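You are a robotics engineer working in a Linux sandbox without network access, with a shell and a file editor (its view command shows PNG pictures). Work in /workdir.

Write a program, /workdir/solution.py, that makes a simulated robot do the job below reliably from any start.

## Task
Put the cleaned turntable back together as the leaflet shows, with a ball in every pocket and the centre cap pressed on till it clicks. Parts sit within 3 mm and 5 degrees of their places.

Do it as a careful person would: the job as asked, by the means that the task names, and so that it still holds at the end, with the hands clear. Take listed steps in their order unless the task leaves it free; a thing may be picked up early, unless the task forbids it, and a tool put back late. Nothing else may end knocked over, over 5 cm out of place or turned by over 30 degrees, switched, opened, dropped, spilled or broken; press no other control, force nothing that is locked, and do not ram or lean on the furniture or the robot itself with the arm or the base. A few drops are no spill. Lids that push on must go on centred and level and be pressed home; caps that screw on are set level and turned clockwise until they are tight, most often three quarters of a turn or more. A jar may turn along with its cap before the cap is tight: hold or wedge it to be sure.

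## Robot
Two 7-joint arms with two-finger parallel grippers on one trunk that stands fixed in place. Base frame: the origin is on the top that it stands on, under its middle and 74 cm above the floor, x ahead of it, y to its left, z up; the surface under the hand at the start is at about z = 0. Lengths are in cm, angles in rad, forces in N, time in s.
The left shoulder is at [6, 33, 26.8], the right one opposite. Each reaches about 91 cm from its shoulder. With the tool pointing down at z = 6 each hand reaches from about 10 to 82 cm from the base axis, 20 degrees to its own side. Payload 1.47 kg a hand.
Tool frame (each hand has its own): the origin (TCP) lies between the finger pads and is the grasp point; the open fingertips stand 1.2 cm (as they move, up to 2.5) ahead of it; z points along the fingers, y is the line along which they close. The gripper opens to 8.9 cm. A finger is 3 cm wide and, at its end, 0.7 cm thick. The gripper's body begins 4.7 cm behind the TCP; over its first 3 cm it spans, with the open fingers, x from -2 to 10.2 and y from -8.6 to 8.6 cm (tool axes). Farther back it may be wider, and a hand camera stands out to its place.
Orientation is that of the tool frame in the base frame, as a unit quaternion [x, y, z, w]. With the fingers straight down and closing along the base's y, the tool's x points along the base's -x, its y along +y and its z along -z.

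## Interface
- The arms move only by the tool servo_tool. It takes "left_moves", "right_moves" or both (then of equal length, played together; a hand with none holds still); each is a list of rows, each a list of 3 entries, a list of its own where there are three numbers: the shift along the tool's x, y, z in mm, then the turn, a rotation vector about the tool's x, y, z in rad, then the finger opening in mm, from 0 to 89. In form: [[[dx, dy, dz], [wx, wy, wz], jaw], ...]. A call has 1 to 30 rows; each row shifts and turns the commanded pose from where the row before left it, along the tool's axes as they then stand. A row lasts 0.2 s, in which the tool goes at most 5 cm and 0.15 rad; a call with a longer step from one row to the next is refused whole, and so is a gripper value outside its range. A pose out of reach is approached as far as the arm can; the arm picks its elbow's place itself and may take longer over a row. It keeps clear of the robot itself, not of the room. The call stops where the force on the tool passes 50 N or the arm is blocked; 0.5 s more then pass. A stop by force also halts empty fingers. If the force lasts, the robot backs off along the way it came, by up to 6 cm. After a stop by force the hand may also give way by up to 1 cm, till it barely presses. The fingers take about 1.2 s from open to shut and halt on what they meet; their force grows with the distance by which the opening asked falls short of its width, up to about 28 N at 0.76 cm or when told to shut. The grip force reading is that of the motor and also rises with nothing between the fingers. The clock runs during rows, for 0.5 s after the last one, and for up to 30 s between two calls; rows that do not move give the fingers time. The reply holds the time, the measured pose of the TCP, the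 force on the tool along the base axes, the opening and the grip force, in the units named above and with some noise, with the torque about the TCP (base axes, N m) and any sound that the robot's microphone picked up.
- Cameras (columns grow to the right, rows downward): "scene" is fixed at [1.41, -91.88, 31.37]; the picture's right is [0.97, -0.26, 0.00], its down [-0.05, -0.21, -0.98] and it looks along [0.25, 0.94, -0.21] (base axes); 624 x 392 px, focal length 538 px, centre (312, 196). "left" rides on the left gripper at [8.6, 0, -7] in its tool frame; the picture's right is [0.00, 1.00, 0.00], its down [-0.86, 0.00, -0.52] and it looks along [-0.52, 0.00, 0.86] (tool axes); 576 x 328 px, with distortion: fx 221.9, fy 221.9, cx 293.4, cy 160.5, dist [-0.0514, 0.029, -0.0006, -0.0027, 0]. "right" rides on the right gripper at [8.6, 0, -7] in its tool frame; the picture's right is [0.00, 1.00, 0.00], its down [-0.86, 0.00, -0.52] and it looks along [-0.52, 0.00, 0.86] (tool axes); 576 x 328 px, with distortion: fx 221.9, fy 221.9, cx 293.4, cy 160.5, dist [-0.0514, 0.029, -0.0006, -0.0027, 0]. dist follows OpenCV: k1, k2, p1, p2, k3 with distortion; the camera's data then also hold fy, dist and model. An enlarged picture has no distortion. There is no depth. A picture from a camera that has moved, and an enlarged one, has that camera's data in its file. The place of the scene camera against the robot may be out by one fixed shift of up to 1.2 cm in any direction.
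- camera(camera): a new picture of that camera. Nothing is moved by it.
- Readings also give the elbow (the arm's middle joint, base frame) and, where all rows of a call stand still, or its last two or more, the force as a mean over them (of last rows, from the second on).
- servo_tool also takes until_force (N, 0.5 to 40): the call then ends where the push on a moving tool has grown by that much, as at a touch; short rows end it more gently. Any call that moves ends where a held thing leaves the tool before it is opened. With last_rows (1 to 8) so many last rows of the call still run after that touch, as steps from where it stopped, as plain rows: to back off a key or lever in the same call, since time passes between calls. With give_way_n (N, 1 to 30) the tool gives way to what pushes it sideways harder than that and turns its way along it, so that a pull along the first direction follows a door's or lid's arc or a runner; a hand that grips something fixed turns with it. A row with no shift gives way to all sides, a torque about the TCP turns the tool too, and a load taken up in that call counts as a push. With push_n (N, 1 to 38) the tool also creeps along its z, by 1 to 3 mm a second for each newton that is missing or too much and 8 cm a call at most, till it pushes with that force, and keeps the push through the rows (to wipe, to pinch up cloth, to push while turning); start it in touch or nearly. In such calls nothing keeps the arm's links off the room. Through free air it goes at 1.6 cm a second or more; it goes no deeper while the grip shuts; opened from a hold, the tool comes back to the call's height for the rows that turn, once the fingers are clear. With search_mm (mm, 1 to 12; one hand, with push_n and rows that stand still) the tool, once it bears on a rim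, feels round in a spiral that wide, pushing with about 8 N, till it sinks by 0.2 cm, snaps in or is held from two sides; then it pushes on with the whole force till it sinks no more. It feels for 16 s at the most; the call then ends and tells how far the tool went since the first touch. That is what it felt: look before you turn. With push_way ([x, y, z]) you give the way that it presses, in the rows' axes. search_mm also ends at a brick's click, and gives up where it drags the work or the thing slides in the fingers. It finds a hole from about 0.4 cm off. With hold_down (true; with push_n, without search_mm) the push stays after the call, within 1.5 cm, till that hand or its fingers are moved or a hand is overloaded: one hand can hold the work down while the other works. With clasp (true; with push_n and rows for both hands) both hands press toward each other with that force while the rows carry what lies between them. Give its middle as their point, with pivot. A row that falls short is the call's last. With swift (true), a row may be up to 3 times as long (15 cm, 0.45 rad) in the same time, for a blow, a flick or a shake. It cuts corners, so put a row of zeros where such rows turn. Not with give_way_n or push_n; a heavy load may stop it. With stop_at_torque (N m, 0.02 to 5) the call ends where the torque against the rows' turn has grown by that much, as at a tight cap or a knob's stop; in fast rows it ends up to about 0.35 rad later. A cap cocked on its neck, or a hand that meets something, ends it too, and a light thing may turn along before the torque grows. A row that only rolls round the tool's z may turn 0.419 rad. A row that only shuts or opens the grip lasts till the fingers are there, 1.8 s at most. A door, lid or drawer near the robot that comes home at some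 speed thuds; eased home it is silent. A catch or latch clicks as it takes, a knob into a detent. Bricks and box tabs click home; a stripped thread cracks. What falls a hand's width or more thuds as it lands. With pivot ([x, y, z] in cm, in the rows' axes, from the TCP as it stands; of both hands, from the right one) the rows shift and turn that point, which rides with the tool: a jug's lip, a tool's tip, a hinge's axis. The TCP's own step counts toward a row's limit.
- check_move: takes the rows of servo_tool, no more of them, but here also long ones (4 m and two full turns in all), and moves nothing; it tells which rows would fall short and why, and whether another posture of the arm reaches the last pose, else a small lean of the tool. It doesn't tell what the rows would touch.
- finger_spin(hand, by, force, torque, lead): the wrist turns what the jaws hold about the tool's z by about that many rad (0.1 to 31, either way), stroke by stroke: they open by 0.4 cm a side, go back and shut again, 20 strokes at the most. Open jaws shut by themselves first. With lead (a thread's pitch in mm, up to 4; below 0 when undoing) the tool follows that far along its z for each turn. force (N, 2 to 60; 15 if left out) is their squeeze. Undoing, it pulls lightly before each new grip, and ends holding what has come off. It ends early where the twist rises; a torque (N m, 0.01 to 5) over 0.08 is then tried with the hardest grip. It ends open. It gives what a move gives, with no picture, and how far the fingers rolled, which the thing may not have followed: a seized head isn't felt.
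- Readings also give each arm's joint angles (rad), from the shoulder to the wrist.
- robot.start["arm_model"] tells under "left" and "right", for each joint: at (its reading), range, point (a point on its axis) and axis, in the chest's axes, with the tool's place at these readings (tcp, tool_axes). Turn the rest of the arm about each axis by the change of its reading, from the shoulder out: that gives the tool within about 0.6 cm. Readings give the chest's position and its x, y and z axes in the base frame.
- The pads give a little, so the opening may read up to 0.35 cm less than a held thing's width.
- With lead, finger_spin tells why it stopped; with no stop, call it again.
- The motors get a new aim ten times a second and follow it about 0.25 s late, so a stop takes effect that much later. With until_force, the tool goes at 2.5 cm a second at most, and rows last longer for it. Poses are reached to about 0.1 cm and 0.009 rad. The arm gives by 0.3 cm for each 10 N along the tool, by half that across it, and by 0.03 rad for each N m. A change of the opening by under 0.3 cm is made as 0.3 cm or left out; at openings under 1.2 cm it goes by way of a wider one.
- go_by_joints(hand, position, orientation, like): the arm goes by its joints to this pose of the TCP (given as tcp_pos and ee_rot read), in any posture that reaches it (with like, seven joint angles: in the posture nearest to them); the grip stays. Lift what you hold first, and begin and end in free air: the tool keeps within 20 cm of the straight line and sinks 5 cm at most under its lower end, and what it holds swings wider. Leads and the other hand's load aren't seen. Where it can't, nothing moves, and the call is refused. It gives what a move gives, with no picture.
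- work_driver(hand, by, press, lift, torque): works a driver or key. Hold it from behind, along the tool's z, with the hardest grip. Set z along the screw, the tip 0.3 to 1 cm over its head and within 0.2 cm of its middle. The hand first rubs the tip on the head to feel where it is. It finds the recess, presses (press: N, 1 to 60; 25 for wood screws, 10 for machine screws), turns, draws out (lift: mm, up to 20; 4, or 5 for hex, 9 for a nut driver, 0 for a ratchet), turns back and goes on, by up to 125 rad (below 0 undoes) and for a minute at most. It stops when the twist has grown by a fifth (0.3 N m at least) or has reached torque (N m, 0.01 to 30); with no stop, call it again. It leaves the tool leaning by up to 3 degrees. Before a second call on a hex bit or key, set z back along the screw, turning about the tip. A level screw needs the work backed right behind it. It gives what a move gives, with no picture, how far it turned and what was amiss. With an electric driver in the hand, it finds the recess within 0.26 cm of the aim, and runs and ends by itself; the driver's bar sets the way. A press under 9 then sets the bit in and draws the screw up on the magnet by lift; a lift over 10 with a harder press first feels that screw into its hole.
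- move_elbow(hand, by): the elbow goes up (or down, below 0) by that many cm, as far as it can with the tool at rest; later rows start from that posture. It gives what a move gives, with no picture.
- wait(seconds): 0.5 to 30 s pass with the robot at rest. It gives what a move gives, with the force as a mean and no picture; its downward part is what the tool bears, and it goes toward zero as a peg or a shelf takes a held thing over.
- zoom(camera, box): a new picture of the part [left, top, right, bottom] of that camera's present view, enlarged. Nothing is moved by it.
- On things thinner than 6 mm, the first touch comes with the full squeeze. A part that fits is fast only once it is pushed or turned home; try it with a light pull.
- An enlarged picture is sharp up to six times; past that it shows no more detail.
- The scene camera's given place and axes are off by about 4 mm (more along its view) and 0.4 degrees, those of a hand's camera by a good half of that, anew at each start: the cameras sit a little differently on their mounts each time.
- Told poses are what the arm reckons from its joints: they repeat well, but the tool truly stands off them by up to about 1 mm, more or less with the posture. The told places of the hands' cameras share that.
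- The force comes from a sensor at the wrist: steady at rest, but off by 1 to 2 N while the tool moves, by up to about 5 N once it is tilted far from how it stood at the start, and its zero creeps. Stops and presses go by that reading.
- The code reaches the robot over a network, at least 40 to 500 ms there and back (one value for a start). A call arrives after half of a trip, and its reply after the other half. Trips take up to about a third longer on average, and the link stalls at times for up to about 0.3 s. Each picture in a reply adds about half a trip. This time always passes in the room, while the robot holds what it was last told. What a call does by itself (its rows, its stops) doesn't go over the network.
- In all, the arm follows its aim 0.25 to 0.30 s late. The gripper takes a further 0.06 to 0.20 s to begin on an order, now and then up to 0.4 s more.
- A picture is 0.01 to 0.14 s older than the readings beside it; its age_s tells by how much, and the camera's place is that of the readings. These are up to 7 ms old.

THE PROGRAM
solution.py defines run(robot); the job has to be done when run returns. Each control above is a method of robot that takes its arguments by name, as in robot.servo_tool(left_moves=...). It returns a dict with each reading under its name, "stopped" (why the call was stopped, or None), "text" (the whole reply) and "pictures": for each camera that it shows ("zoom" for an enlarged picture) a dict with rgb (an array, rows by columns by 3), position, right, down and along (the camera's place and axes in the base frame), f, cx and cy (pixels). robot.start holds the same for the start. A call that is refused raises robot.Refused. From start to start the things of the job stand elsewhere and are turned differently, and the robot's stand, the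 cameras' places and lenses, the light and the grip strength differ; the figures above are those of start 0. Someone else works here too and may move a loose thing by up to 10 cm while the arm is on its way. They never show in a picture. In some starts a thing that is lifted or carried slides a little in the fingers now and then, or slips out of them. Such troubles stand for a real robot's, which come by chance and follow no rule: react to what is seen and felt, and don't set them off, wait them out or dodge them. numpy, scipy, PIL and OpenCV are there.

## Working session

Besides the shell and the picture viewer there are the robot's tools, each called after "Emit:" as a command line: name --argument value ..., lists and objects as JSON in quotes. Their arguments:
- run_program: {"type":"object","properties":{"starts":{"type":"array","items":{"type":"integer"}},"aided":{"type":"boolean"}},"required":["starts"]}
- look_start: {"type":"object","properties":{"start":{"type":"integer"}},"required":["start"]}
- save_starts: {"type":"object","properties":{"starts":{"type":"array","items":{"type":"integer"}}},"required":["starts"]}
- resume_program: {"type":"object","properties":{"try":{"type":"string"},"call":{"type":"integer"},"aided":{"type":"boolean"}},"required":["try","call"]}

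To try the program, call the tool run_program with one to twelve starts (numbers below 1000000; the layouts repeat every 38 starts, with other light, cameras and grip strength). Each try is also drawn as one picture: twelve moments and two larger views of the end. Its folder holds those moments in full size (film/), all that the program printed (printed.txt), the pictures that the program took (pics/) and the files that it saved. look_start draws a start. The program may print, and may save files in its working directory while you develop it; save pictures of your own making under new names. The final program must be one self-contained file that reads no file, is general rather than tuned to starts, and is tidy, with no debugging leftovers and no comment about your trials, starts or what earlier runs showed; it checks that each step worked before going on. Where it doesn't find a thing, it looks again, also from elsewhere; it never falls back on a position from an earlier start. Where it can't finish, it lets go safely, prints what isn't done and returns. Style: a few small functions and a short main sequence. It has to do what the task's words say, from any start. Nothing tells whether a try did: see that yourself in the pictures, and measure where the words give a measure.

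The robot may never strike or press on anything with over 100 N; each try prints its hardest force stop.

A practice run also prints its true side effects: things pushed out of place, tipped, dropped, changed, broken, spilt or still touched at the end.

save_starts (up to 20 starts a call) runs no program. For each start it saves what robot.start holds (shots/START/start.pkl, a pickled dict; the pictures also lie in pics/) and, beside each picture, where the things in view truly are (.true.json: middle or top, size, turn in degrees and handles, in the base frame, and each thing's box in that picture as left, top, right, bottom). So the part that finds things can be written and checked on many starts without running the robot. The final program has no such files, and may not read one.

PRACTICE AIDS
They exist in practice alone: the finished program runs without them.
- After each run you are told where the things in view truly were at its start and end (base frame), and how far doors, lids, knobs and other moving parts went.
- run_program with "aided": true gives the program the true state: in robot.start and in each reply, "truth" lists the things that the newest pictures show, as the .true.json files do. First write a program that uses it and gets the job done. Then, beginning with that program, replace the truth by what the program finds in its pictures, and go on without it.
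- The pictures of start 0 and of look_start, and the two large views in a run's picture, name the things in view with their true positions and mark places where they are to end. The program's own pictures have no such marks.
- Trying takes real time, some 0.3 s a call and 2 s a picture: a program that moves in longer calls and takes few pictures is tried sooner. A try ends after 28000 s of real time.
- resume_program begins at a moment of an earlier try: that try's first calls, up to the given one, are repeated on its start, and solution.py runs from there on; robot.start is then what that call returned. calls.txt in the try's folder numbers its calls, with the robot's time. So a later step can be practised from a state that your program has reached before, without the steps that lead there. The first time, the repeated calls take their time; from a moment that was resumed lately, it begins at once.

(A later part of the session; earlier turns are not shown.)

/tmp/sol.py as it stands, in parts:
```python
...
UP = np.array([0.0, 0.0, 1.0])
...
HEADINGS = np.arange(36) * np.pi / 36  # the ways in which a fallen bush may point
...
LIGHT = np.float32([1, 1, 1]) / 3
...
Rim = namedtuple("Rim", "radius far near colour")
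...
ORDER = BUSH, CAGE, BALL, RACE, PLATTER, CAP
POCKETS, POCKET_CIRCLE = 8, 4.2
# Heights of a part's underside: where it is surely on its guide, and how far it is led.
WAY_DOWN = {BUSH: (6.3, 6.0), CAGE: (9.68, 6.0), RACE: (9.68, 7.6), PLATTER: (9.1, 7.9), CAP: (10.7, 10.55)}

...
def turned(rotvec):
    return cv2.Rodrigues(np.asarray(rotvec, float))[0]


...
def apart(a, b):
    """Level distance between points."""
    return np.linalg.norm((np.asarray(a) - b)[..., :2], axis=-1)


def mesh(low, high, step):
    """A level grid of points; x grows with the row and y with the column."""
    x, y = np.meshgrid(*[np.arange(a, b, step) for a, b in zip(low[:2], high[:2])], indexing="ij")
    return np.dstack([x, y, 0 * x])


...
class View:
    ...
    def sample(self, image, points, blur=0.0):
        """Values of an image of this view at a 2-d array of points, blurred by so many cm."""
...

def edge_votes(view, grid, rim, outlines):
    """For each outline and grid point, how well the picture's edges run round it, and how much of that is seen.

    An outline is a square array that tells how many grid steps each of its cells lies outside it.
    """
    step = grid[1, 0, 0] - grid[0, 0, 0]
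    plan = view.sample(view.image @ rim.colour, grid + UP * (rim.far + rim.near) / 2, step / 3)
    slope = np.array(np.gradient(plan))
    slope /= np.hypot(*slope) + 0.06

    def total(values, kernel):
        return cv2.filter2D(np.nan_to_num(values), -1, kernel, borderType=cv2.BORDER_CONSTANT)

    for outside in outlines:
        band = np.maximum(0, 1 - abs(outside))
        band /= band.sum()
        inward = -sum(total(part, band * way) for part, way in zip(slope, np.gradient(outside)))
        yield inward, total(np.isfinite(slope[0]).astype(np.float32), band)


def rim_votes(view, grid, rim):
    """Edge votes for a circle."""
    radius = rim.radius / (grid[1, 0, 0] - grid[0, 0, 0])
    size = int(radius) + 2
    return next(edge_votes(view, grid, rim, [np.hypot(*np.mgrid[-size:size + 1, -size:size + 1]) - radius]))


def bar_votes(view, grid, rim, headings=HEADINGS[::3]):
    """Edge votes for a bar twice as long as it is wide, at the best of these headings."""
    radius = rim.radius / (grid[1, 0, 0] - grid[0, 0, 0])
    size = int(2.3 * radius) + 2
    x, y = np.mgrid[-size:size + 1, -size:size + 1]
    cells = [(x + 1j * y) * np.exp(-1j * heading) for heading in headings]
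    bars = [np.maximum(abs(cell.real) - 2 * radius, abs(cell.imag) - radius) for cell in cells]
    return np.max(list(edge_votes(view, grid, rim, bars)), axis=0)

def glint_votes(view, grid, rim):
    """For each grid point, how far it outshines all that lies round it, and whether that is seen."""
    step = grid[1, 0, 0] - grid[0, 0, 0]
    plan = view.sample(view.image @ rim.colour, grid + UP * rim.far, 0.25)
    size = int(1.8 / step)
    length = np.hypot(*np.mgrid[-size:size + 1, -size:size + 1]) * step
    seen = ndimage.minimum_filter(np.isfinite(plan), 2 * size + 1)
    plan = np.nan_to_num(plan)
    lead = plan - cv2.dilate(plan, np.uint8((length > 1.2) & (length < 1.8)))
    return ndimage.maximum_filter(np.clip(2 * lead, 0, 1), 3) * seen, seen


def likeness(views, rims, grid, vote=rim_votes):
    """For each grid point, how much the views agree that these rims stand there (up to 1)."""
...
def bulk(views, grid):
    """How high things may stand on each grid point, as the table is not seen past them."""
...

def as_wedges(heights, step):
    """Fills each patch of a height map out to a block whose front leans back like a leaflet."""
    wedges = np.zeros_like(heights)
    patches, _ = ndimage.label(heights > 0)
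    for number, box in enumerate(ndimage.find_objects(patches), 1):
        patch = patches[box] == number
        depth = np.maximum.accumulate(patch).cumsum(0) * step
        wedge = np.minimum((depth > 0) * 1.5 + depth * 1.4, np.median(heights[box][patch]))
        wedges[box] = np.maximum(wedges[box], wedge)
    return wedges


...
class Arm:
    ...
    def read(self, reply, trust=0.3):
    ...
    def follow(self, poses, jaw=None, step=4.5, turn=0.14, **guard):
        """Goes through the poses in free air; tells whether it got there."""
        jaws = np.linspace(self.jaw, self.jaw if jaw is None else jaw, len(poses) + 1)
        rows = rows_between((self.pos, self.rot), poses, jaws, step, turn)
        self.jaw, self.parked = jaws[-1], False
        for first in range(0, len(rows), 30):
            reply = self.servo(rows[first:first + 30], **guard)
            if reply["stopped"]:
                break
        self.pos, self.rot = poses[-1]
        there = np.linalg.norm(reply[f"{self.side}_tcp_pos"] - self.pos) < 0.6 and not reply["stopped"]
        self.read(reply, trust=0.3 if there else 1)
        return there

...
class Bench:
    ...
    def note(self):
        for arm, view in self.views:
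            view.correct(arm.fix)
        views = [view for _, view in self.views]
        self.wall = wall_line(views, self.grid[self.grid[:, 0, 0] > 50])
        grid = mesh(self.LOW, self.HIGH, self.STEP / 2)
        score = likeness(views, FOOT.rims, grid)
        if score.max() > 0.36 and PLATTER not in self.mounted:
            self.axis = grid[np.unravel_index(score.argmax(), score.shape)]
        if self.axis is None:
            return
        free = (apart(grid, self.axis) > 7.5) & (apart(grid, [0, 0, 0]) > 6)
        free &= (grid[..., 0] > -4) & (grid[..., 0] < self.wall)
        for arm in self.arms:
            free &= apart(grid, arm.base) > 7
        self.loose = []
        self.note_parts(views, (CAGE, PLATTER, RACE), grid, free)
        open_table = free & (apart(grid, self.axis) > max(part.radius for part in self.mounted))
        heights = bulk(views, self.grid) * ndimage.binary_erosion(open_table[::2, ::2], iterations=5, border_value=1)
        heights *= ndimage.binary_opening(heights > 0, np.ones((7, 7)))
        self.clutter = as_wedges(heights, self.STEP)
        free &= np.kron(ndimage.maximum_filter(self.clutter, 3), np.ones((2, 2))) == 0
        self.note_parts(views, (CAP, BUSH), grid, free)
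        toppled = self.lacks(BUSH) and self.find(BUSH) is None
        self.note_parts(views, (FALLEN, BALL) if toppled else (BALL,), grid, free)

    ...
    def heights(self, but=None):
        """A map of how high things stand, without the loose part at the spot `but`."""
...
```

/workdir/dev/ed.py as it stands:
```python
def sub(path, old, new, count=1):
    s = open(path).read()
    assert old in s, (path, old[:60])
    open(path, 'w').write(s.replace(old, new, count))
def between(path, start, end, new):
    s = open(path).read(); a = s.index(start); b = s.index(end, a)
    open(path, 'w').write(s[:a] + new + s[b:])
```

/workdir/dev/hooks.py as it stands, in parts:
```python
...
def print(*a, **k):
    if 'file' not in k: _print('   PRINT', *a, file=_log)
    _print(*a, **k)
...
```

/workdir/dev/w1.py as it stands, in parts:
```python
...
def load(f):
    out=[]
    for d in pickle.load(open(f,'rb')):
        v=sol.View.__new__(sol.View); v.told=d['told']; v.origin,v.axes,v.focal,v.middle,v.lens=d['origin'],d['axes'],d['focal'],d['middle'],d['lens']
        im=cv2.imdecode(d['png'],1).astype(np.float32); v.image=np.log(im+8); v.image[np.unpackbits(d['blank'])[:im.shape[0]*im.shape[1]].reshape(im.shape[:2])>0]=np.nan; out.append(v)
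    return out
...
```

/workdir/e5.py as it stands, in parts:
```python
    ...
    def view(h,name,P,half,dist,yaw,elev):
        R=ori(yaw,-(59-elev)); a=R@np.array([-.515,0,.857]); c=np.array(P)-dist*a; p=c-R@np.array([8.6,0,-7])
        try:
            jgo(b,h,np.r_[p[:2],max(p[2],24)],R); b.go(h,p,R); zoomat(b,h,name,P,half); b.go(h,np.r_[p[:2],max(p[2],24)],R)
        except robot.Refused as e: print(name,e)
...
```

View /workdir/a.png

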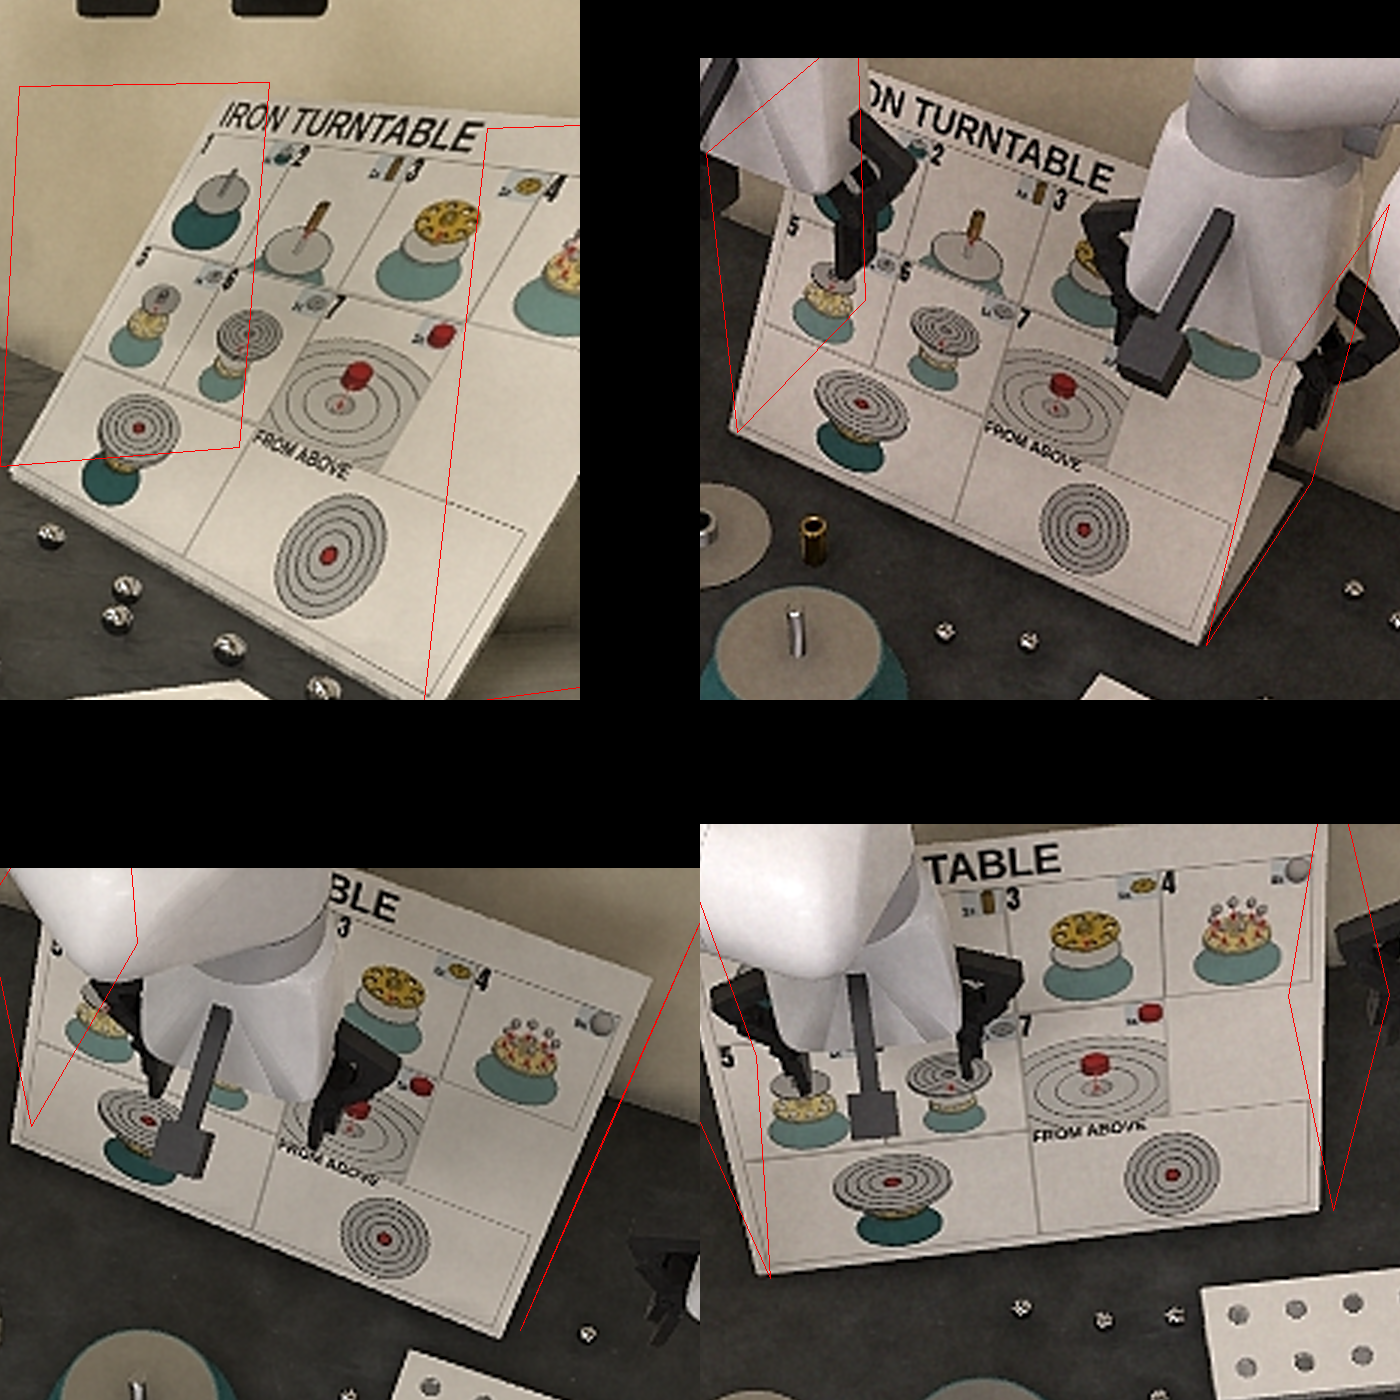

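```bash
cd /workdir/dev && cat > w6.py <<'EOF'
import sys,pickle,numpy as np,cv2,time
sys.path.insert(0,'/tmp'); import sol
R=pickle.load(open('/tmp/bulks.pkl','rb'))
grid=sol.mesh(np.array([-10.,-85]),np.array([80.,85]),0.5)
def place(heights,grid,wall,band):
    step=0.5; size=int(22/step)
    x,y=np.mgrid[-size:size+1,-size:size+1]*step
    H=np.radians(np.arange(-30,31,1.0)); scores=[]
    for heading in H:
        cell=(x+1j*y)*np.exp(-1j*heading)
        k=np.clip(cell.real/step*2,-1,1)*(abs(cell.real)<band)*(abs(cell.imag)<21); k/=np.maximum(k,0).sum()
        scores.append(cv2.filter2D(np.float32(heights>0),-1,k)*(grid[...,0]<wall-10))
    scores=np.array(scores); t,r,c=np.unravel_index(scores.argmax(),scores.shape)
    return grid[r,c],H[t],scores.max()
for band in (1.2,):
  E=[]
  for f,t,h,wall in R:
    p,hd,s=place(h,grid,wall,band)
    a=np.radians(t['yaw']+90); n=np.array([np.cos(a),np.sin(a)]); c=np.array(t['centre'][:2])-n*9.65
    e=[(p[:2]-c)@n,(p[:2]-c)@[-n[1],n[0]],np.degrees(hd-a),s]; E.append(e)
    if abs(e[0])>0.9 or abs(e[1])>1.2 or abs(e[2])>1.5 or s<0.75: print(f.split('/')[3],f[-6:-4],np.round(e,2),p[:2])
  E=np.array(E); print(band,np.percentile(E,[2,10,50,90,98],axis=0).round(2))
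EOF
time python3 w6.py
```

```text
029_start42 y2 [ 0.15 -1.5   0.    0.97] [54.  15.5]
029_start44 y1 [ 4.31 96.45 -2.    1.  ] [54. 74.]
029_start44 y2 [ 4.23 93.95 -2.    1.  ] [54.  71.5]
029_start48 y1 [ 2.29 94.24 -1.    1.  ] [54. 83.]
029_start49 y2 [ 0.15 -4.3   0.    0.9 ] [48.  5.]
029_start50 y1 [-0.15 -4.1   0.    0.91] [53.  13.5]
038_start49 y2 [ 0.15 -4.3   0.    0.9 ] [48.  5.]
038_start49 y3 [ 0.15 -3.3   0.    0.92] [48.  6.]
038_start49 y6 [ 0.15 -4.8   0.    0.88] [48.   4.5]
038_start49 y7 [ 0.15 -2.8   0.    0.92] [48.   6.5]
040_start108 y3 [ 0.07 -2.07  1.    0.9 ] [46.5  8. ]
040_start111 y2 [0.68 1.03 3.   0.97] [53.5  2.5]
040_start113 y1 [-0.35 95.5   0.    1.  ] [53.5 72.5]
040_start114 y3 [-0.35 95.5   0.    1.  ] [53.5 82.5]
040_start116 y2 [-9.4  10.47 -7.    0.79] [38. 22.]
040_start120 y1 [ 3.83 96.96 -2.    1.  ] [53.5 74.5]
1.2 [[-3.500e-01 -4.300e+00 -2.000e+00  9.000e-01]
 [-3.500e-01 -6.400e-01 -1.000e+00  9.600e-01]
 [ 4.000e-02  0.000e+00  0.000e+00  9.900e-01]
 [ 1.500e-01  7.800e-01  0.000e+00  1.000e+00]
 [ 3.850e+00  9.556e+01  1.000e+00  1.000e+00]]
real	0m18.654s
user	0m17.787s
sys	0m0.866s
```

```bash
cd /workdir/dev && cat > w7.py <<'EOF'
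import sys,pickle,numpy as np,cv2
sys.path.insert(0,'/tmp'); import sol
from w1 import load
R=pickle.load(open('/tmp/bulks.pkl','rb'))
grid=sol.mesh(np.array([-10.,-85]),np.array([80.,85]),0.5)
ims=[]
for key in ('029_start49/survey2','029_start50/survey1','029_start44/survey1'):
  f,t,h,wall=next(r for r in R if key in r[0])
  im=cv2.applyColorMap((h.astype(float)*9).astype(np.uint8),cv2.COLORMAP_JET)[::-1,::-1]
  V=load(f); P=np.array([v.sample(v.image@sol.LIGHT,grid+sol.UP*0.2,0.2) for v in V])
  med=np.nanmedian(P,0); mn=np.nanmin(P,0)
  g=lambda a: cv2.cvtColor(np.uint8(np.clip(np.nan_to_num(a-2.5)*80,0,255)),cv2.COLOR_GRAY2BGR)[::-1,::-1]
  ims.append(np.hstack([im,g(med),g(mn)]))
cv2.imwrite('/workdir/a.png',cv2.resize(np.vstack(ims),None,fx=1.5,fy=1.5))
EOF
python3 w7.py 2>/dev/null
```

```text
(no output)
```

View /workdir/a.png

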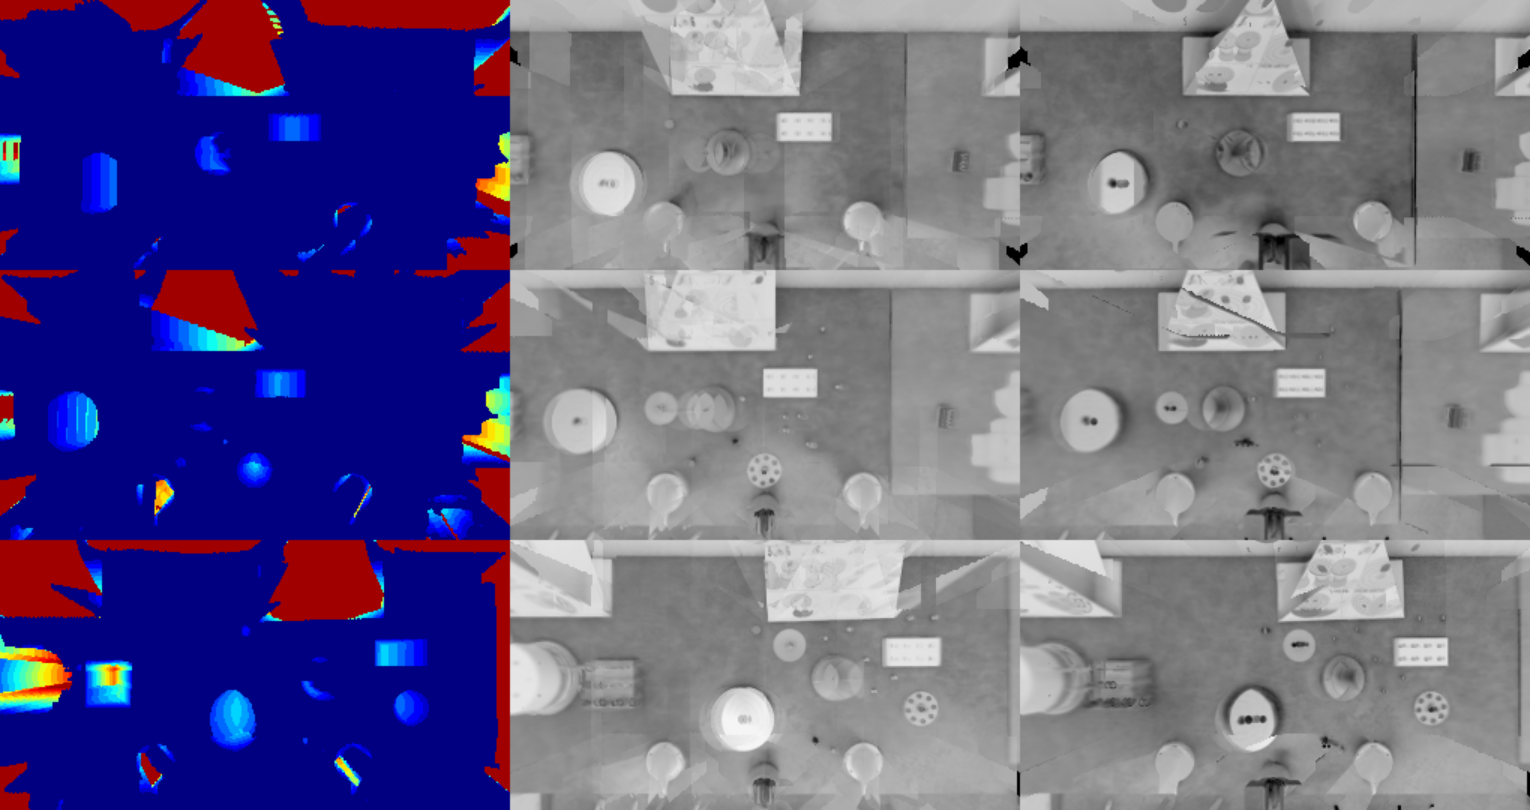

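```bash
cd /workdir/dev && cat > w8.py <<'EOF'
import sys,pickle,numpy as np,cv2,time,functools,warnings; warnings.simplefilter('ignore')
sys.path.insert(0,'/tmp'); import sol
from w1 import load
from multiprocessing import Pool
cv2.setNumThreads(1)
R=pickle.load(open('/tmp/bulks.pkl','rb'))
grid=sol.mesh(np.array([-10.,-85]),np.array([80.,85]),0.5)[70:,40:-40]
RIM=sol.Rim(10.5,0.2,0.2,sol.LIGHT)
H=np.radians(np.arange(75,106,1.5))
def one(r):
    f,t,h,wall=r; V=load(f); t0=time.time()
    scores=np.array([sol.likeness(V,[RIM],grid,functools.partial(sol.bar_votes,headings=[hd])) for hd in H])
    k,r_,c_=np.unravel_index(scores.argmax(),scores.shape); p,hd=grid[r_,c_],H[k]-np.pi/2
    second=(scores.max(0)*(sol.apart(grid,p)>6)).max()
    a=np.radians(t['yaw']+90); n=np.array([np.cos(a),np.sin(a)]); c=np.array(t['centre'][:2])+n*0.85
    return [(p[:2]-c)@n,(p[:2]-c)@[-n[1],n[0]],np.degrees(hd-a),scores.max(),second,time.time()-t0]
if __name__=='__main__':
  with Pool(4) as P: E=np.array(P.map(one,R))
  np.set_printoptions(suppress=True)
  for r,e in zip(R,E):
    if abs(e[0])>0.9 or abs(e[1])>1.0 or abs(e[2])>1.6 or e[3]-e[4]<0.05: print(r[0].split('/')[3],r[0][-6:-4],np.round(e,2))
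  print(np.percentile(E,[0,2,10,50,90,98],axis=0).round(2))
EOF
time python3 w8.py
```

```text
029_start41 y1 [-32.35 -80.5    0.     0.4    0.39   3.77]
029_start41 y2 [-32.35 -81.     0.     0.41   0.33   3.91]
029_start42 y1 [-32.35 -80.5    0.     0.41   0.37   3.55]
029_start42 y2 [-32.35 -80.5    0.     0.4    0.34   3.44]
029_start42 y3 [-32.35 -81.     0.     0.4    0.36   3.61]
029_start42 y4 [-32.35 -80.5    0.     0.42   0.36   3.47]
029_start42 y5 [-32.35 -80.5    0.     0.41   0.37   3.74]
029_start42 y6 [-32.35 -80.5    0.     0.41   0.33   3.8 ]
029_start44 y1 [-31.63  84.33  -2.     0.38   0.37   3.59]
029_start44 y2 [-31.14  83.81  -2.     0.41   0.35   3.53]
029_start46 y1 [-27.86 -86.2    2.     0.41   0.41   3.44]
029_start49 y1 [ 21.15 -54.3    0.     0.4    0.39   3.34]
029_start49 y2 [-27.85 -33.8   -4.5    0.39   0.39   3.5 ]
029_start50 y1 [-31.65 -81.1    0.     0.4    0.4    3.94]
029_start53 y2 [ 0.15 -0.13  1.    0.34  0.31  3.69]
029_start54 y1 [0.15 0.   0.   0.35 0.33 3.77]
029_start56 y1 [0.15 0.   0.   0.32 0.29 3.35]
031_start59 y1 [-28.35 -37.     0.     0.41   0.38   3.68]
031_start59 y2 [-27.85 -37.     0.     0.42   0.37   3.91]
031_start61 y1 [-32.35 -80.5    0.     0.41   0.39   3.66]
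031_start61 y2 [-32.35 -80.5    0.     0.41   0.33   3.52]
031_start62 y1 [-28.35 -37.     0.     0.43   0.42   3.56]
031_start62 y2 [-0.35 -0.5   0.    0.46  0.44  3.6 ]
031_start63 y1 [0.15 0.   0.   0.32 0.29 3.7 ]
031_start63 y2 [0.15 0.   0.   0.32 0.29 3.38]
031_start64 y1 [-32.35 -80.5    0.     0.4    0.4    3.57]
031_start64 y2 [-32.35 -80.5    0.     0.4    0.33   3.8 ]
031_start65 y1 [ 0.55 -0.18  1.    0.32  0.3   3.85]
031_start65 y2 [ 0.05 -0.18 -0.5   0.31  0.31  3.59]
031_start67 y2 [-32.25 -80.5    0.     0.37   0.33   3.42]
031_start68 y1 [-28.35 -37.     0.     0.44   0.42   3.46]
031_start68 y2 [-27.85 -37.     0.     0.45   0.44   3.95]
031_start69 y1 [-32.35 -80.5    0.     0.41   0.37   4.02]
031_start69 y2 [-32.35 -80.5    0.     0.43   0.34   3.65]
031_start70 y1 [-23.06 -36.54   4.     0.43   0.4    3.22]
031_start70 y2 [-23.06 -36.54   4.     0.44   0.37   3.52]
031_start72 y1 [-32.35 -80.5    0.     0.41   0.37   3.78]
031_start72 y2 [-32.35 -80.5    0.     0.42   0.34   3.64]
038_start41 y1 [-32.35 -80.5    0.     0.4    0.39   3.79]
038_start41 y2 [-32.35 -81.     0.     0.41   0.33   3.83]
038_start49 y1 [ 21.15 -53.8    0.     0.4    0.39   3.7 ]
038_start49 y2 [-27.35 -33.8   -3.     0.39   0.38   3.5 ]
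038_start49 y3 [ 21.15 -53.8    0.     0.41   0.4    3.35]
038_start49 y4 [-0.35 -0.3   0.    0.42  0.39  3.65]
038_start49 y5 [ 21.15 -54.8    0.     0.4    0.39   3.36]
038_start49 y6 [ 21.15 -53.8    0.     0.39   0.38   3.94]
038_start49 y7 [ 21.15 -53.8    0.     0.4    0.39   3.54]
038_start49 y8 [-0.35 -0.3   0.    0.42  0.38  4.12]
039_start100 y1 [ 20.65 -52.     0.     0.43   0.42   3.58]
039_start102 y1 [-31.35 -80.5    0.     0.4    0.4    3.55]
039_start104 y1 [-27.   -31.25  -1.     0.47   0.43   3.48]
039_start104 10 [-27.01 -31.75  -1.     0.43   0.41   3.64]
039_start104 y2 [-27.01 -31.75  -1.     0.41   0.41   2.97]
039_start104 y3 [-27.5  -31.24  -4.     0.44   0.44   3.52]
039_start104 y4 [-27.01 -31.75  -1.     0.46   0.4    3.54]
039_start104 y5 [-27.   -31.25  -1.     0.47   0.42   3.11]
039_start104 y6 [-27.01 -31.75  -1.     0.42   0.41   3.44]
039_start104 y7 [ 21.48 -61.6   -1.     0.44   0.43   3.81]
039_start104 y8 [-27.01 -31.75  -1.     0.47   0.4    3.63]
039_start104 y9 [-27.01 -31.75  -1.     0.46   0.43   3.68]
039_start106 y1 [-28.35 -37.5    0.     0.44   0.43   3.52]
039_start106 y2 [-0.35 -0.5   0.    0.45  0.45  3.49]
039_start106 y3 [-28.35 -37.5    0.     0.46   0.45   3.78]
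039_start110 y1 [0.15 0.   0.   0.4  0.4  3.51]
039_start87 y1 [-27.35 -34.3    0.     0.43   0.41   3.57]
039_start87 y2 [-27.35 -34.3    0.     0.44   0.38   3.81]
039_start96 y2 [0.15 0.   0.   0.34 0.32 3.31]
039_start97 y1 [-28.35 -37.     0.     0.41   0.39   2.93]
039_start99 y1 [-32.35 -80.5    0.     0.41   0.37   3.75]
040_start107 y1 [-32.35 -80.5    0.     0.4    0.36   3.89]
040_start108 y1 [-23.55 -36.57   4.     0.44   0.42   3.44]
040_start108 y2 [-23.55 -36.57   4.     0.45   0.38   3.83]
040_start108 y3 [-23.59 -36.07   4.     0.45   0.42   3.49]
040_start111 y2 [1.17 1.61 1.5  0.3  0.28 3.15]
040_start112 y1 [-30.52 -82.43   1.     0.41   0.37   3.06]
040_start112 y2 [-30.52 -82.43   1.     0.42   0.34   1.65]
040_start113 y1 [-29.35 -36.     6.     0.5    0.43   1.73]
040_start114 y2 [-0.35  0.    0.    0.36  0.33  1.83]
040_start115 y1 [ 0.15 -0.5   0.    0.31  0.27  1.72]
040_start116 y1 [-28.55 -36.76  -2.     0.38   0.38   1.95]
040_start116 y2 [-28.53 -36.26  -3.5    0.4    0.35   1.79]
040_start118 y1 [-32.35 -80.5    0.     0.41   0.38   1.49]
040_start118 y2 [-32.35 -80.5    0.     0.41   0.34   1.5 ]
040_start120 y1 [-0.04  0.17 -0.5   0.4   0.4   1.63]
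040_start123 y1 [0.15 0.   0.   0.34 0.31 1.63]
040_start142 y1 [-27.5  -31.24  -2.5    0.46   0.44   2.02]
[[-32.35 -86.2   -4.5    0.3    0.24   1.49]
 [-32.35 -82.43  -3.53   0.31   0.26   1.62]
 [-32.35 -80.5   -1.     0.33   0.29   1.82]
 [-27.01 -36.4    0.     0.41   0.38   3.55]
 [  0.65   0.     1.     0.46   0.43   3.83]
 [ 21.15   6.54   4.     0.47   0.44   3.95]]
real	1m30.215s
user	2m48.945s
sys	0m0.884s
```

```bash
cd /workdir/dev && cat > w8.py <<'EOF'
import sys,pickle,numpy as np,cv2,time,functools,warnings; warnings.simplefilter('ignore')
sys.path.insert(0,'/tmp'); import sol
from w1 import load
from multiprocessing import Pool
import os
cv2.setNumThreads(1)
R=pickle.load(open('/tmp/bulks.pkl','rb'))
grid=sol.mesh(np.array([-10.,-85]),np.array([80.,85]),0.5)
def plan(r): return np.nanmin([v.sample(v.image@sol.LIGHT,grid+sol.UP*0.2,0.2) for v in load(r[0])],axis=0)
def find(plan,wall):
    step=0.5
    slope=np.nan_to_num(np.array(np.gradient(plan))); slope/=np.hypot(*slope)+0.06
    size=int(26/step); x,y=np.mgrid[-size:size+1,-size:size+1]*step
    H=np.radians(np.arange(-20,21,1.0)); scores=[]
    for hd in H:
        c=(x+1j*y)*np.exp(-1j*hd)
        outside=np.maximum(abs(c.real)-9.65,abs(c.imag)-21)/step
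        band=np.maximum(0,1-abs(outside))*(c.real<8); band/=band.sum()
        scores.append(-sum(cv2.filter2D(np.float32(p),-1,band*w,borderType=cv2.BORDER_CONSTANT) for p,w in zip(slope,np.gradient(outside)))*(grid[...,0]<wall))
    scores=np.array(scores)*(abs(grid[...,1])<50)
    k,r_,c_=np.unravel_index(scores.argmax(),scores.shape); p=grid[r_,c_]
    return p,H[k],scores.max(),(scores.max(0)*(sol.apart(grid,p)>6)).max()
def one(a):
    (f,t,h,wall),pl=a; t0=time.time()
    p,hd,s,second=find(pl,wall)
    a=np.radians(t['yaw']+90); n=np.array([np.cos(a),np.sin(a)]); c=np.array(t['centre'][:2])
    return [(p[:2]-c)@n,(p[:2]-c)@[-n[1],n[0]],np.degrees(hd-a),s,second,time.time()-t0]
if __name__=='__main__':
  with Pool(4) as P:
    if not os.path.exists('/tmp/plans.pkl'): pickle.dump(P.map(plan,R),open('/tmp/plans.pkl','wb'))
    E=np.array(P.map(one,list(zip(R,pickle.load(open('/tmp/plans.pkl','rb'))))))
  np.set_printoptions(suppress=True)
  for r,e in list(zip(R,E)):
    if abs(e[0])>0.9 or abs(e[1])>1.0 or abs(e[2])>1.6 or e[3]-e[4]<0.08: print(r[0].split('/')[3],r[0][-6:-4],np.round(e,2))
  print(np.percentile(E,[0,2,10,50,90,98],axis=0).round(2))
EOF
time python3 w8.py | tail -25
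```

```text
040_start111 y2 [0.99 2.05 2.   0.87 0.48 0.58]
040_start116 y2 [-8.97 12.62 -8.    0.8   0.49  0.24]
[[-8.97 -0.5  -8.    0.8   0.4   0.24]
 [-0.21 -0.31 -0.06  0.84  0.42  0.24]
 [-0.1  -0.2   0.    0.85  0.43  0.29]
 [ 0.    0.    0.    0.87  0.47  0.45]
 [ 0.4   0.2   0.    0.88  0.5   0.56]
 [ 0.5   0.59  1.    0.89  0.53  0.69]]
real	0m16.578s
user	0m29.326s
sys	0m1.470s
```

```bash
cd /workdir/dev && cat ed.py && sed -n 170,176p ../runs/040_start118/calls.txt | cut -c1-300; grep -n "^17[345] " ../runs/040_start118/log.txt | cut -c1-250; grep -n WAY ../runs/040_start118/log.txt | sed -n 1,3p; cat sumlog.py
```

```text
def sub(path, old, new, count=1):
    s = open(path).read()
    assert old in s, (path, old[:60])
    open(path, 'w').write(s.replace(old, new, count))
def between(path, start, end, new):
    s = open(path).read(); a = s.index(start); b = s.index(end, a)
    open(path, 'w').write(s[:a] + new + s[b:])
170 332.4 s go_by_joints
171 332.5 s check_move
172 332.6 s check_move
173 339.5 s servo_tool
174 341.1 s servo_tool
175 341.3 s check_move
176 343.1 s servo_tool
168:173 t=339.5 r [37.81, 9.79, 34.67] F [0.8, 0.4, 0.2] w 6.32 g 0.1 go<approach<approach<inspect<count_balls<check_seat<mount  
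169:174 t=341.1 r [34.78, 13.34, 18.7] F [0.3, 0.3, 0.2] w 7.04 g 0.0 go<approach<approach<inspect<count_balls<check_seat<mount  
69:   WAY left cost 1.2 best 1.2 polar [-0.78  0.    0.  ] hover_over
77:   WAY left cost 0.0 best 0.0 polar [-0.78 -0.   -0.  ] put_on
86:   WAY left cost 0.0 best 0.0 polar [-0.88  0.    0.  ] inspect
import sys,glob,re,numpy as np
for d in sorted(sum((glob.glob(f'/workdir/runs/{a}*/log.txt') for a in sys.argv[1:]),[]), key=lambda d:(d.split('/')[3][:3],int(d.split('start')[1].split('/')[0]))):
    Ls=open(d).read().split('\n'); out=[]; press={}
    for i,l in enumerate(Ls):
        m=re.match(r'\s+HELD (.*) true-est in tool axes \[(.*)\] tilt (\d+)',l)
        if m:
            v=np.array(m[2].split(),float)
            if abs(v).max()>0.35 and m[1]!='platter' or (m[1]!='ball' and int(m[3])>2): out.append(f'SLID {m[1]} {v} t{m[3]}')
            if m[1]=='platter': out.append(f'pl{v.round(1)}')
        if 'leant' in l: out.append(f"{l.split()[0]}:"+re.search(r"'(the [^']*leant[^']*)'",l)[1])
        if 'left the tool' in l or 'passed its limit' in l or 'blocked' in l or 'thud' in l: out.append(l.split()[0]+':'+l[l.index('stopped') if 'stopped' in l else -30:][:70])
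        if 'PRINT Once' in l or 'PRINT Stopped' in l or 'Error' in l: out.append(f"L{i+1}:"+l.strip()[19:60])
        m=re.match(r'\s+WAY (\w+) cost (\S+) best (\S+) polar (.*) (\w+)$',l)
        if m and (float(m[2])-float(m[3])>3.5 or float(m[2])>9 and m[5]!='put_ball'): out.append(f'L{i+1}:{m[5][:8]} {m[2]}/{m[3]}')
        if 'MISS' in l: out.append(f'L{i+1}:MISS '+l.split()[1])
        if 'push<slide_on' in l: out.append('search@'+re.search(r'\[.*?, .*?, (.*?)\]',l)[1]+('' if 'sank' in l else '!'))
        m=re.search(r'F \[.*?, .*?, (.*?)\].*push<press_home',l)
        if m:
            if 'push<' not in Ls[i-1]: k=len(press); press[k]=[]
            press[k].append(float(m[1]))
    n=sum(' check ' in l for l in Ls)
    print(d.split('/')[3], Ls[-2][:24], f'chk{n}', 'press',[(len(p),round(max(p))) for p in press.values()], '|', '; '.join(out))
```

```bash
cd /workdir/dev && for i in 1 2 3; do cp s$i.py s${i}_v5.py; done && python3 - <<'EOF'
from ed import *
between('s1.py','def edge_votes(','def rim_votes(','''def plan_of(view, grid, rim):
    """The rim's colour as seen from straight above, at the rim's height."""
    step = grid[1, 0, 0] - grid[0, 0, 0]
    return view.sample(view.image @ rim.colour, grid + UP * (rim.far + rim.near) / 2, step / 3)


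def edge_votes(plan, outlines):
    """For each outline and each point of the plan, how well edges run round it, and how much of that is seen.

    An outline is a square array that tells how many grid steps each of its cells lies outside it.
    """
    slope = np.array(np.gradient(plan))
    slope /= np.hypot(*slope) + 0.06

    def total(values, kernel):
        return cv2.filter2D(np.nan_to_num(values), -1, kernel, borderType=cv2.BORDER_CONSTANT)

    for outside in outlines:
        band = np.maximum(0, 1 - abs(outside))
        band /= band.sum()
        inward = -sum(total(part, band * way) for part, way in zip(slope, np.gradient(outside)))
        yield inward, total(np.isfinite(slope[0]).astype(np.float32), band)


def oblongs(length, width, headings):
    """Outlines of an oblong at these headings; its sides are given in grid steps."""
    size = int(np.hypot(length, width) / 2) + 2
    x, y = np.mgrid[-size:size + 1, -size:size + 1]
    cells = [(x + 1j * y) * np.exp(-1j * heading) for heading in headings]
    return [np.maximum(abs(cell.real) - length / 2, abs(cell.imag) - width / 2) for cell in cells]


''')
between('s1.py','def rim_votes(','def glint_votes(','''def rim_votes(view, grid, rim):
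    """Edge votes for a circle."""
    radius = rim.radius / (grid[1, 0, 0] - grid[0, 0, 0])
    size = int(radius) + 2
    return next(edge_votes(plan_of(view, grid, rim), [np.hypot(*np.mgrid[-size:size + 1, -size:size + 1]) - radius]))


def bar_votes(view, grid, rim, headings=HEADINGS[::3]):
    """Edge votes for a bar twice as long as it is wide, at the best of these headings."""
    width = 2 * rim.radius / (grid[1, 0, 0] - grid[0, 0, 0])
    return np.max(list(edge_votes(plan_of(view, grid, rim), oblongs(2 * width, width, headings))), axis=0)


''')
s=open('s1.py').read(); a=s.index('def as_wedges(')
s=s[:a]+'''def as_blocks(heights):
    """Levels each sizeable patch of a height map to a block, and leaves out the rest."""
    patches, count = ndimage.label(ndimage.binary_opening(heights > 0, np.ones((7, 7))))
    return np.array([0] + [np.median(heights[patches == number + 1]) for number in range(count)])[patches]


def leaflet_heights(views, grid, near):
    """A height map of the leaflet, which leans back over a light base; all zero if it does not stand near."""
    step, headings = grid[1, 0, 0] - grid[0, 0, 0], np.radians(np.arange(-20, 21))
    depth, width, height = LEAFLET_SIZE
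    darkest = np.nanmin([view.sample(view.image @ LIGHT, grid + UP * 0.2, 0.2) for view in views], axis=0)
    scores = np.array([votes * near for votes, _ in edge_votes(darkest, oblongs(depth / step, width / step, headings))])
    turn, row, column = np.unravel_index(scores.argmax(), scores.shape)
    back, aside, _ = np.moveaxis((grid - grid[row, column]) @ turned(UP * headings[turn]), -1, 0)
    covered = (abs(back) < depth / 2 + 0.5) & (abs(aside) < width / 2 + 1) & (scores.max() > 0.45)
    return covered * np.minimum(1.5 + (back + depth / 2) * LEAFLET_SLOPE, height + 0.5)
'''
open('s1.py','w').write(s)
sub('s1.py','POCKETS, POCKET_CIRCLE = 8, 4.2\n','POCKETS, POCKET_CIRCLE = 8, 4.2\nLEAFLET_SIZE, LEAFLET_SLOPE = (19.3, 42.0, 26.5), 1.75\n')
sub('s2.py','''        heights = bulk(views, self.grid) * ndimage.binary_erosion(open_table[::2, ::2], iterations=5, border_value=1)
        heights *= ndimage.binary_opening(heights > 0, np.ones((7, 7)))
        self.clutter = as_wedges(heights, self.STEP)
''','''        leaflet = leaflet_heights(views, self.grid, apart(self.grid, self.axis) < 45)
        rest = ndimage.binary_erosion(open_table[::2, ::2] & (leaflet == 0), iterations=5, border_value=1)
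        self.clutter = np.maximum(leaflet, as_blocks(bulk(views, self.grid) * rest))
''')
sub('s2.py','''            if reply["stopped"]:
                break
        self.pos, self.rot = poses[-1]
        there = np.linalg.norm(reply[f"{self.side}_tcp_pos"] - self.pos) < 0.6 and not reply["stopped"]
''','''            if reply["stopped"]:
                break
        self.pos, self.rot = poses[-1]
        there = np.linalg.norm(reply[f"{self.side}_tcp_pos"] - self.pos) < 0.6 and not reply["stopped"]
''')
EOF
cat s1.py s2.py s3.py > /tmp/sol.py; cat > w9.py <<'EOF'
import sys,pickle,numpy as np,cv2,time,warnings,re; warnings.simplefilter('ignore')
sys.path.insert(0,'/tmp'); import sol
from w1 import load
from multiprocessing import Pool
cv2.setNumThreads(1)
R=pickle.load(open('/tmp/bulks.pkl','rb'))
grid=sol.mesh(np.array([-10.,-85]),np.array([80.,85]),0.5)
def one(r):
    f,t,h,wall=r; ax=np.array(re.search(r'SURVEY \[(.*?)\]',open(f.rsplit('/',1)[0]+'/log.txt').read())[1].split(),float)
    near=sol.apart(grid,ax)<45; V=load(f)
    H=sol.leaflet_heights(V,grid,near)
    darkest = np.nanmin([view.sample(view.image @ sol.LIGHT, grid + sol.UP * 0.2, 0.2) for view in V], axis=0)
    S=np.max([v*near for v,_ in sol.edge_votes(darkest,sol.oblongs(38.6,84,np.radians(np.arange(-20,21,1))))],0); p=grid[np.unravel_index(S.argmax(),S.shape)]
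    a=np.radians(t['yaw']+90); n=np.array([np.cos(a),np.sin(a),0]); m=np.array([-n[1],n[0],0]); c=np.array([*t['centre'][:2],0])
    d,w=np.meshgrid(np.linspace(0,15.3,20),np.linspace(-21,21,30)); P=c+(d[...,None]-9.65)*n+w[...,None]*m; z=d*26.5/15.3
    ij=np.rint((P[...,:2]-[-10,-85])/0.5).astype(int); g=H[ij[...,0],ij[...,1]]-z
    return [g.min(),g.max(),S.max(),(S*(sol.apart(grid,p)>6)).max(),sol.apart(c,ax)]
if __name__=='__main__':
  with Pool(4) as P: E=np.array(P.map(one,R))
  np.set_printoptions(suppress=True)
  for r,e in zip(R,E):
    if e[0]<-0.3 or e[2]<0.55: print(r[0].split('/')[3],r[0][-6:-4],np.round(e,2))
  print(np.percentile(E,[0,2,10,50,90,100],axis=0).round(2))
EOF
time python3 w9.py
```

```text
040_start111 y2 [-26.5    1.5    0.73   0.36  28.67]
040_start116 y2 [-26.5   22.09   0.74   0.42  28.9 ]
[[-26.5    1.16   0.58   0.29  27.4 ]
 [ -1.73   1.16   0.59   0.3   27.4 ]
 [  0.     1.5    0.62   0.32  28.64]
 [  0.5    2.01   0.68   0.36  29.75]
 [  0.5    2.54   0.73   0.41  30.  ]
 [  0.5   22.09   0.8    0.49  30.25]]
real	0m46.502s
user	1m25.881s
sys	0m1.096s
```

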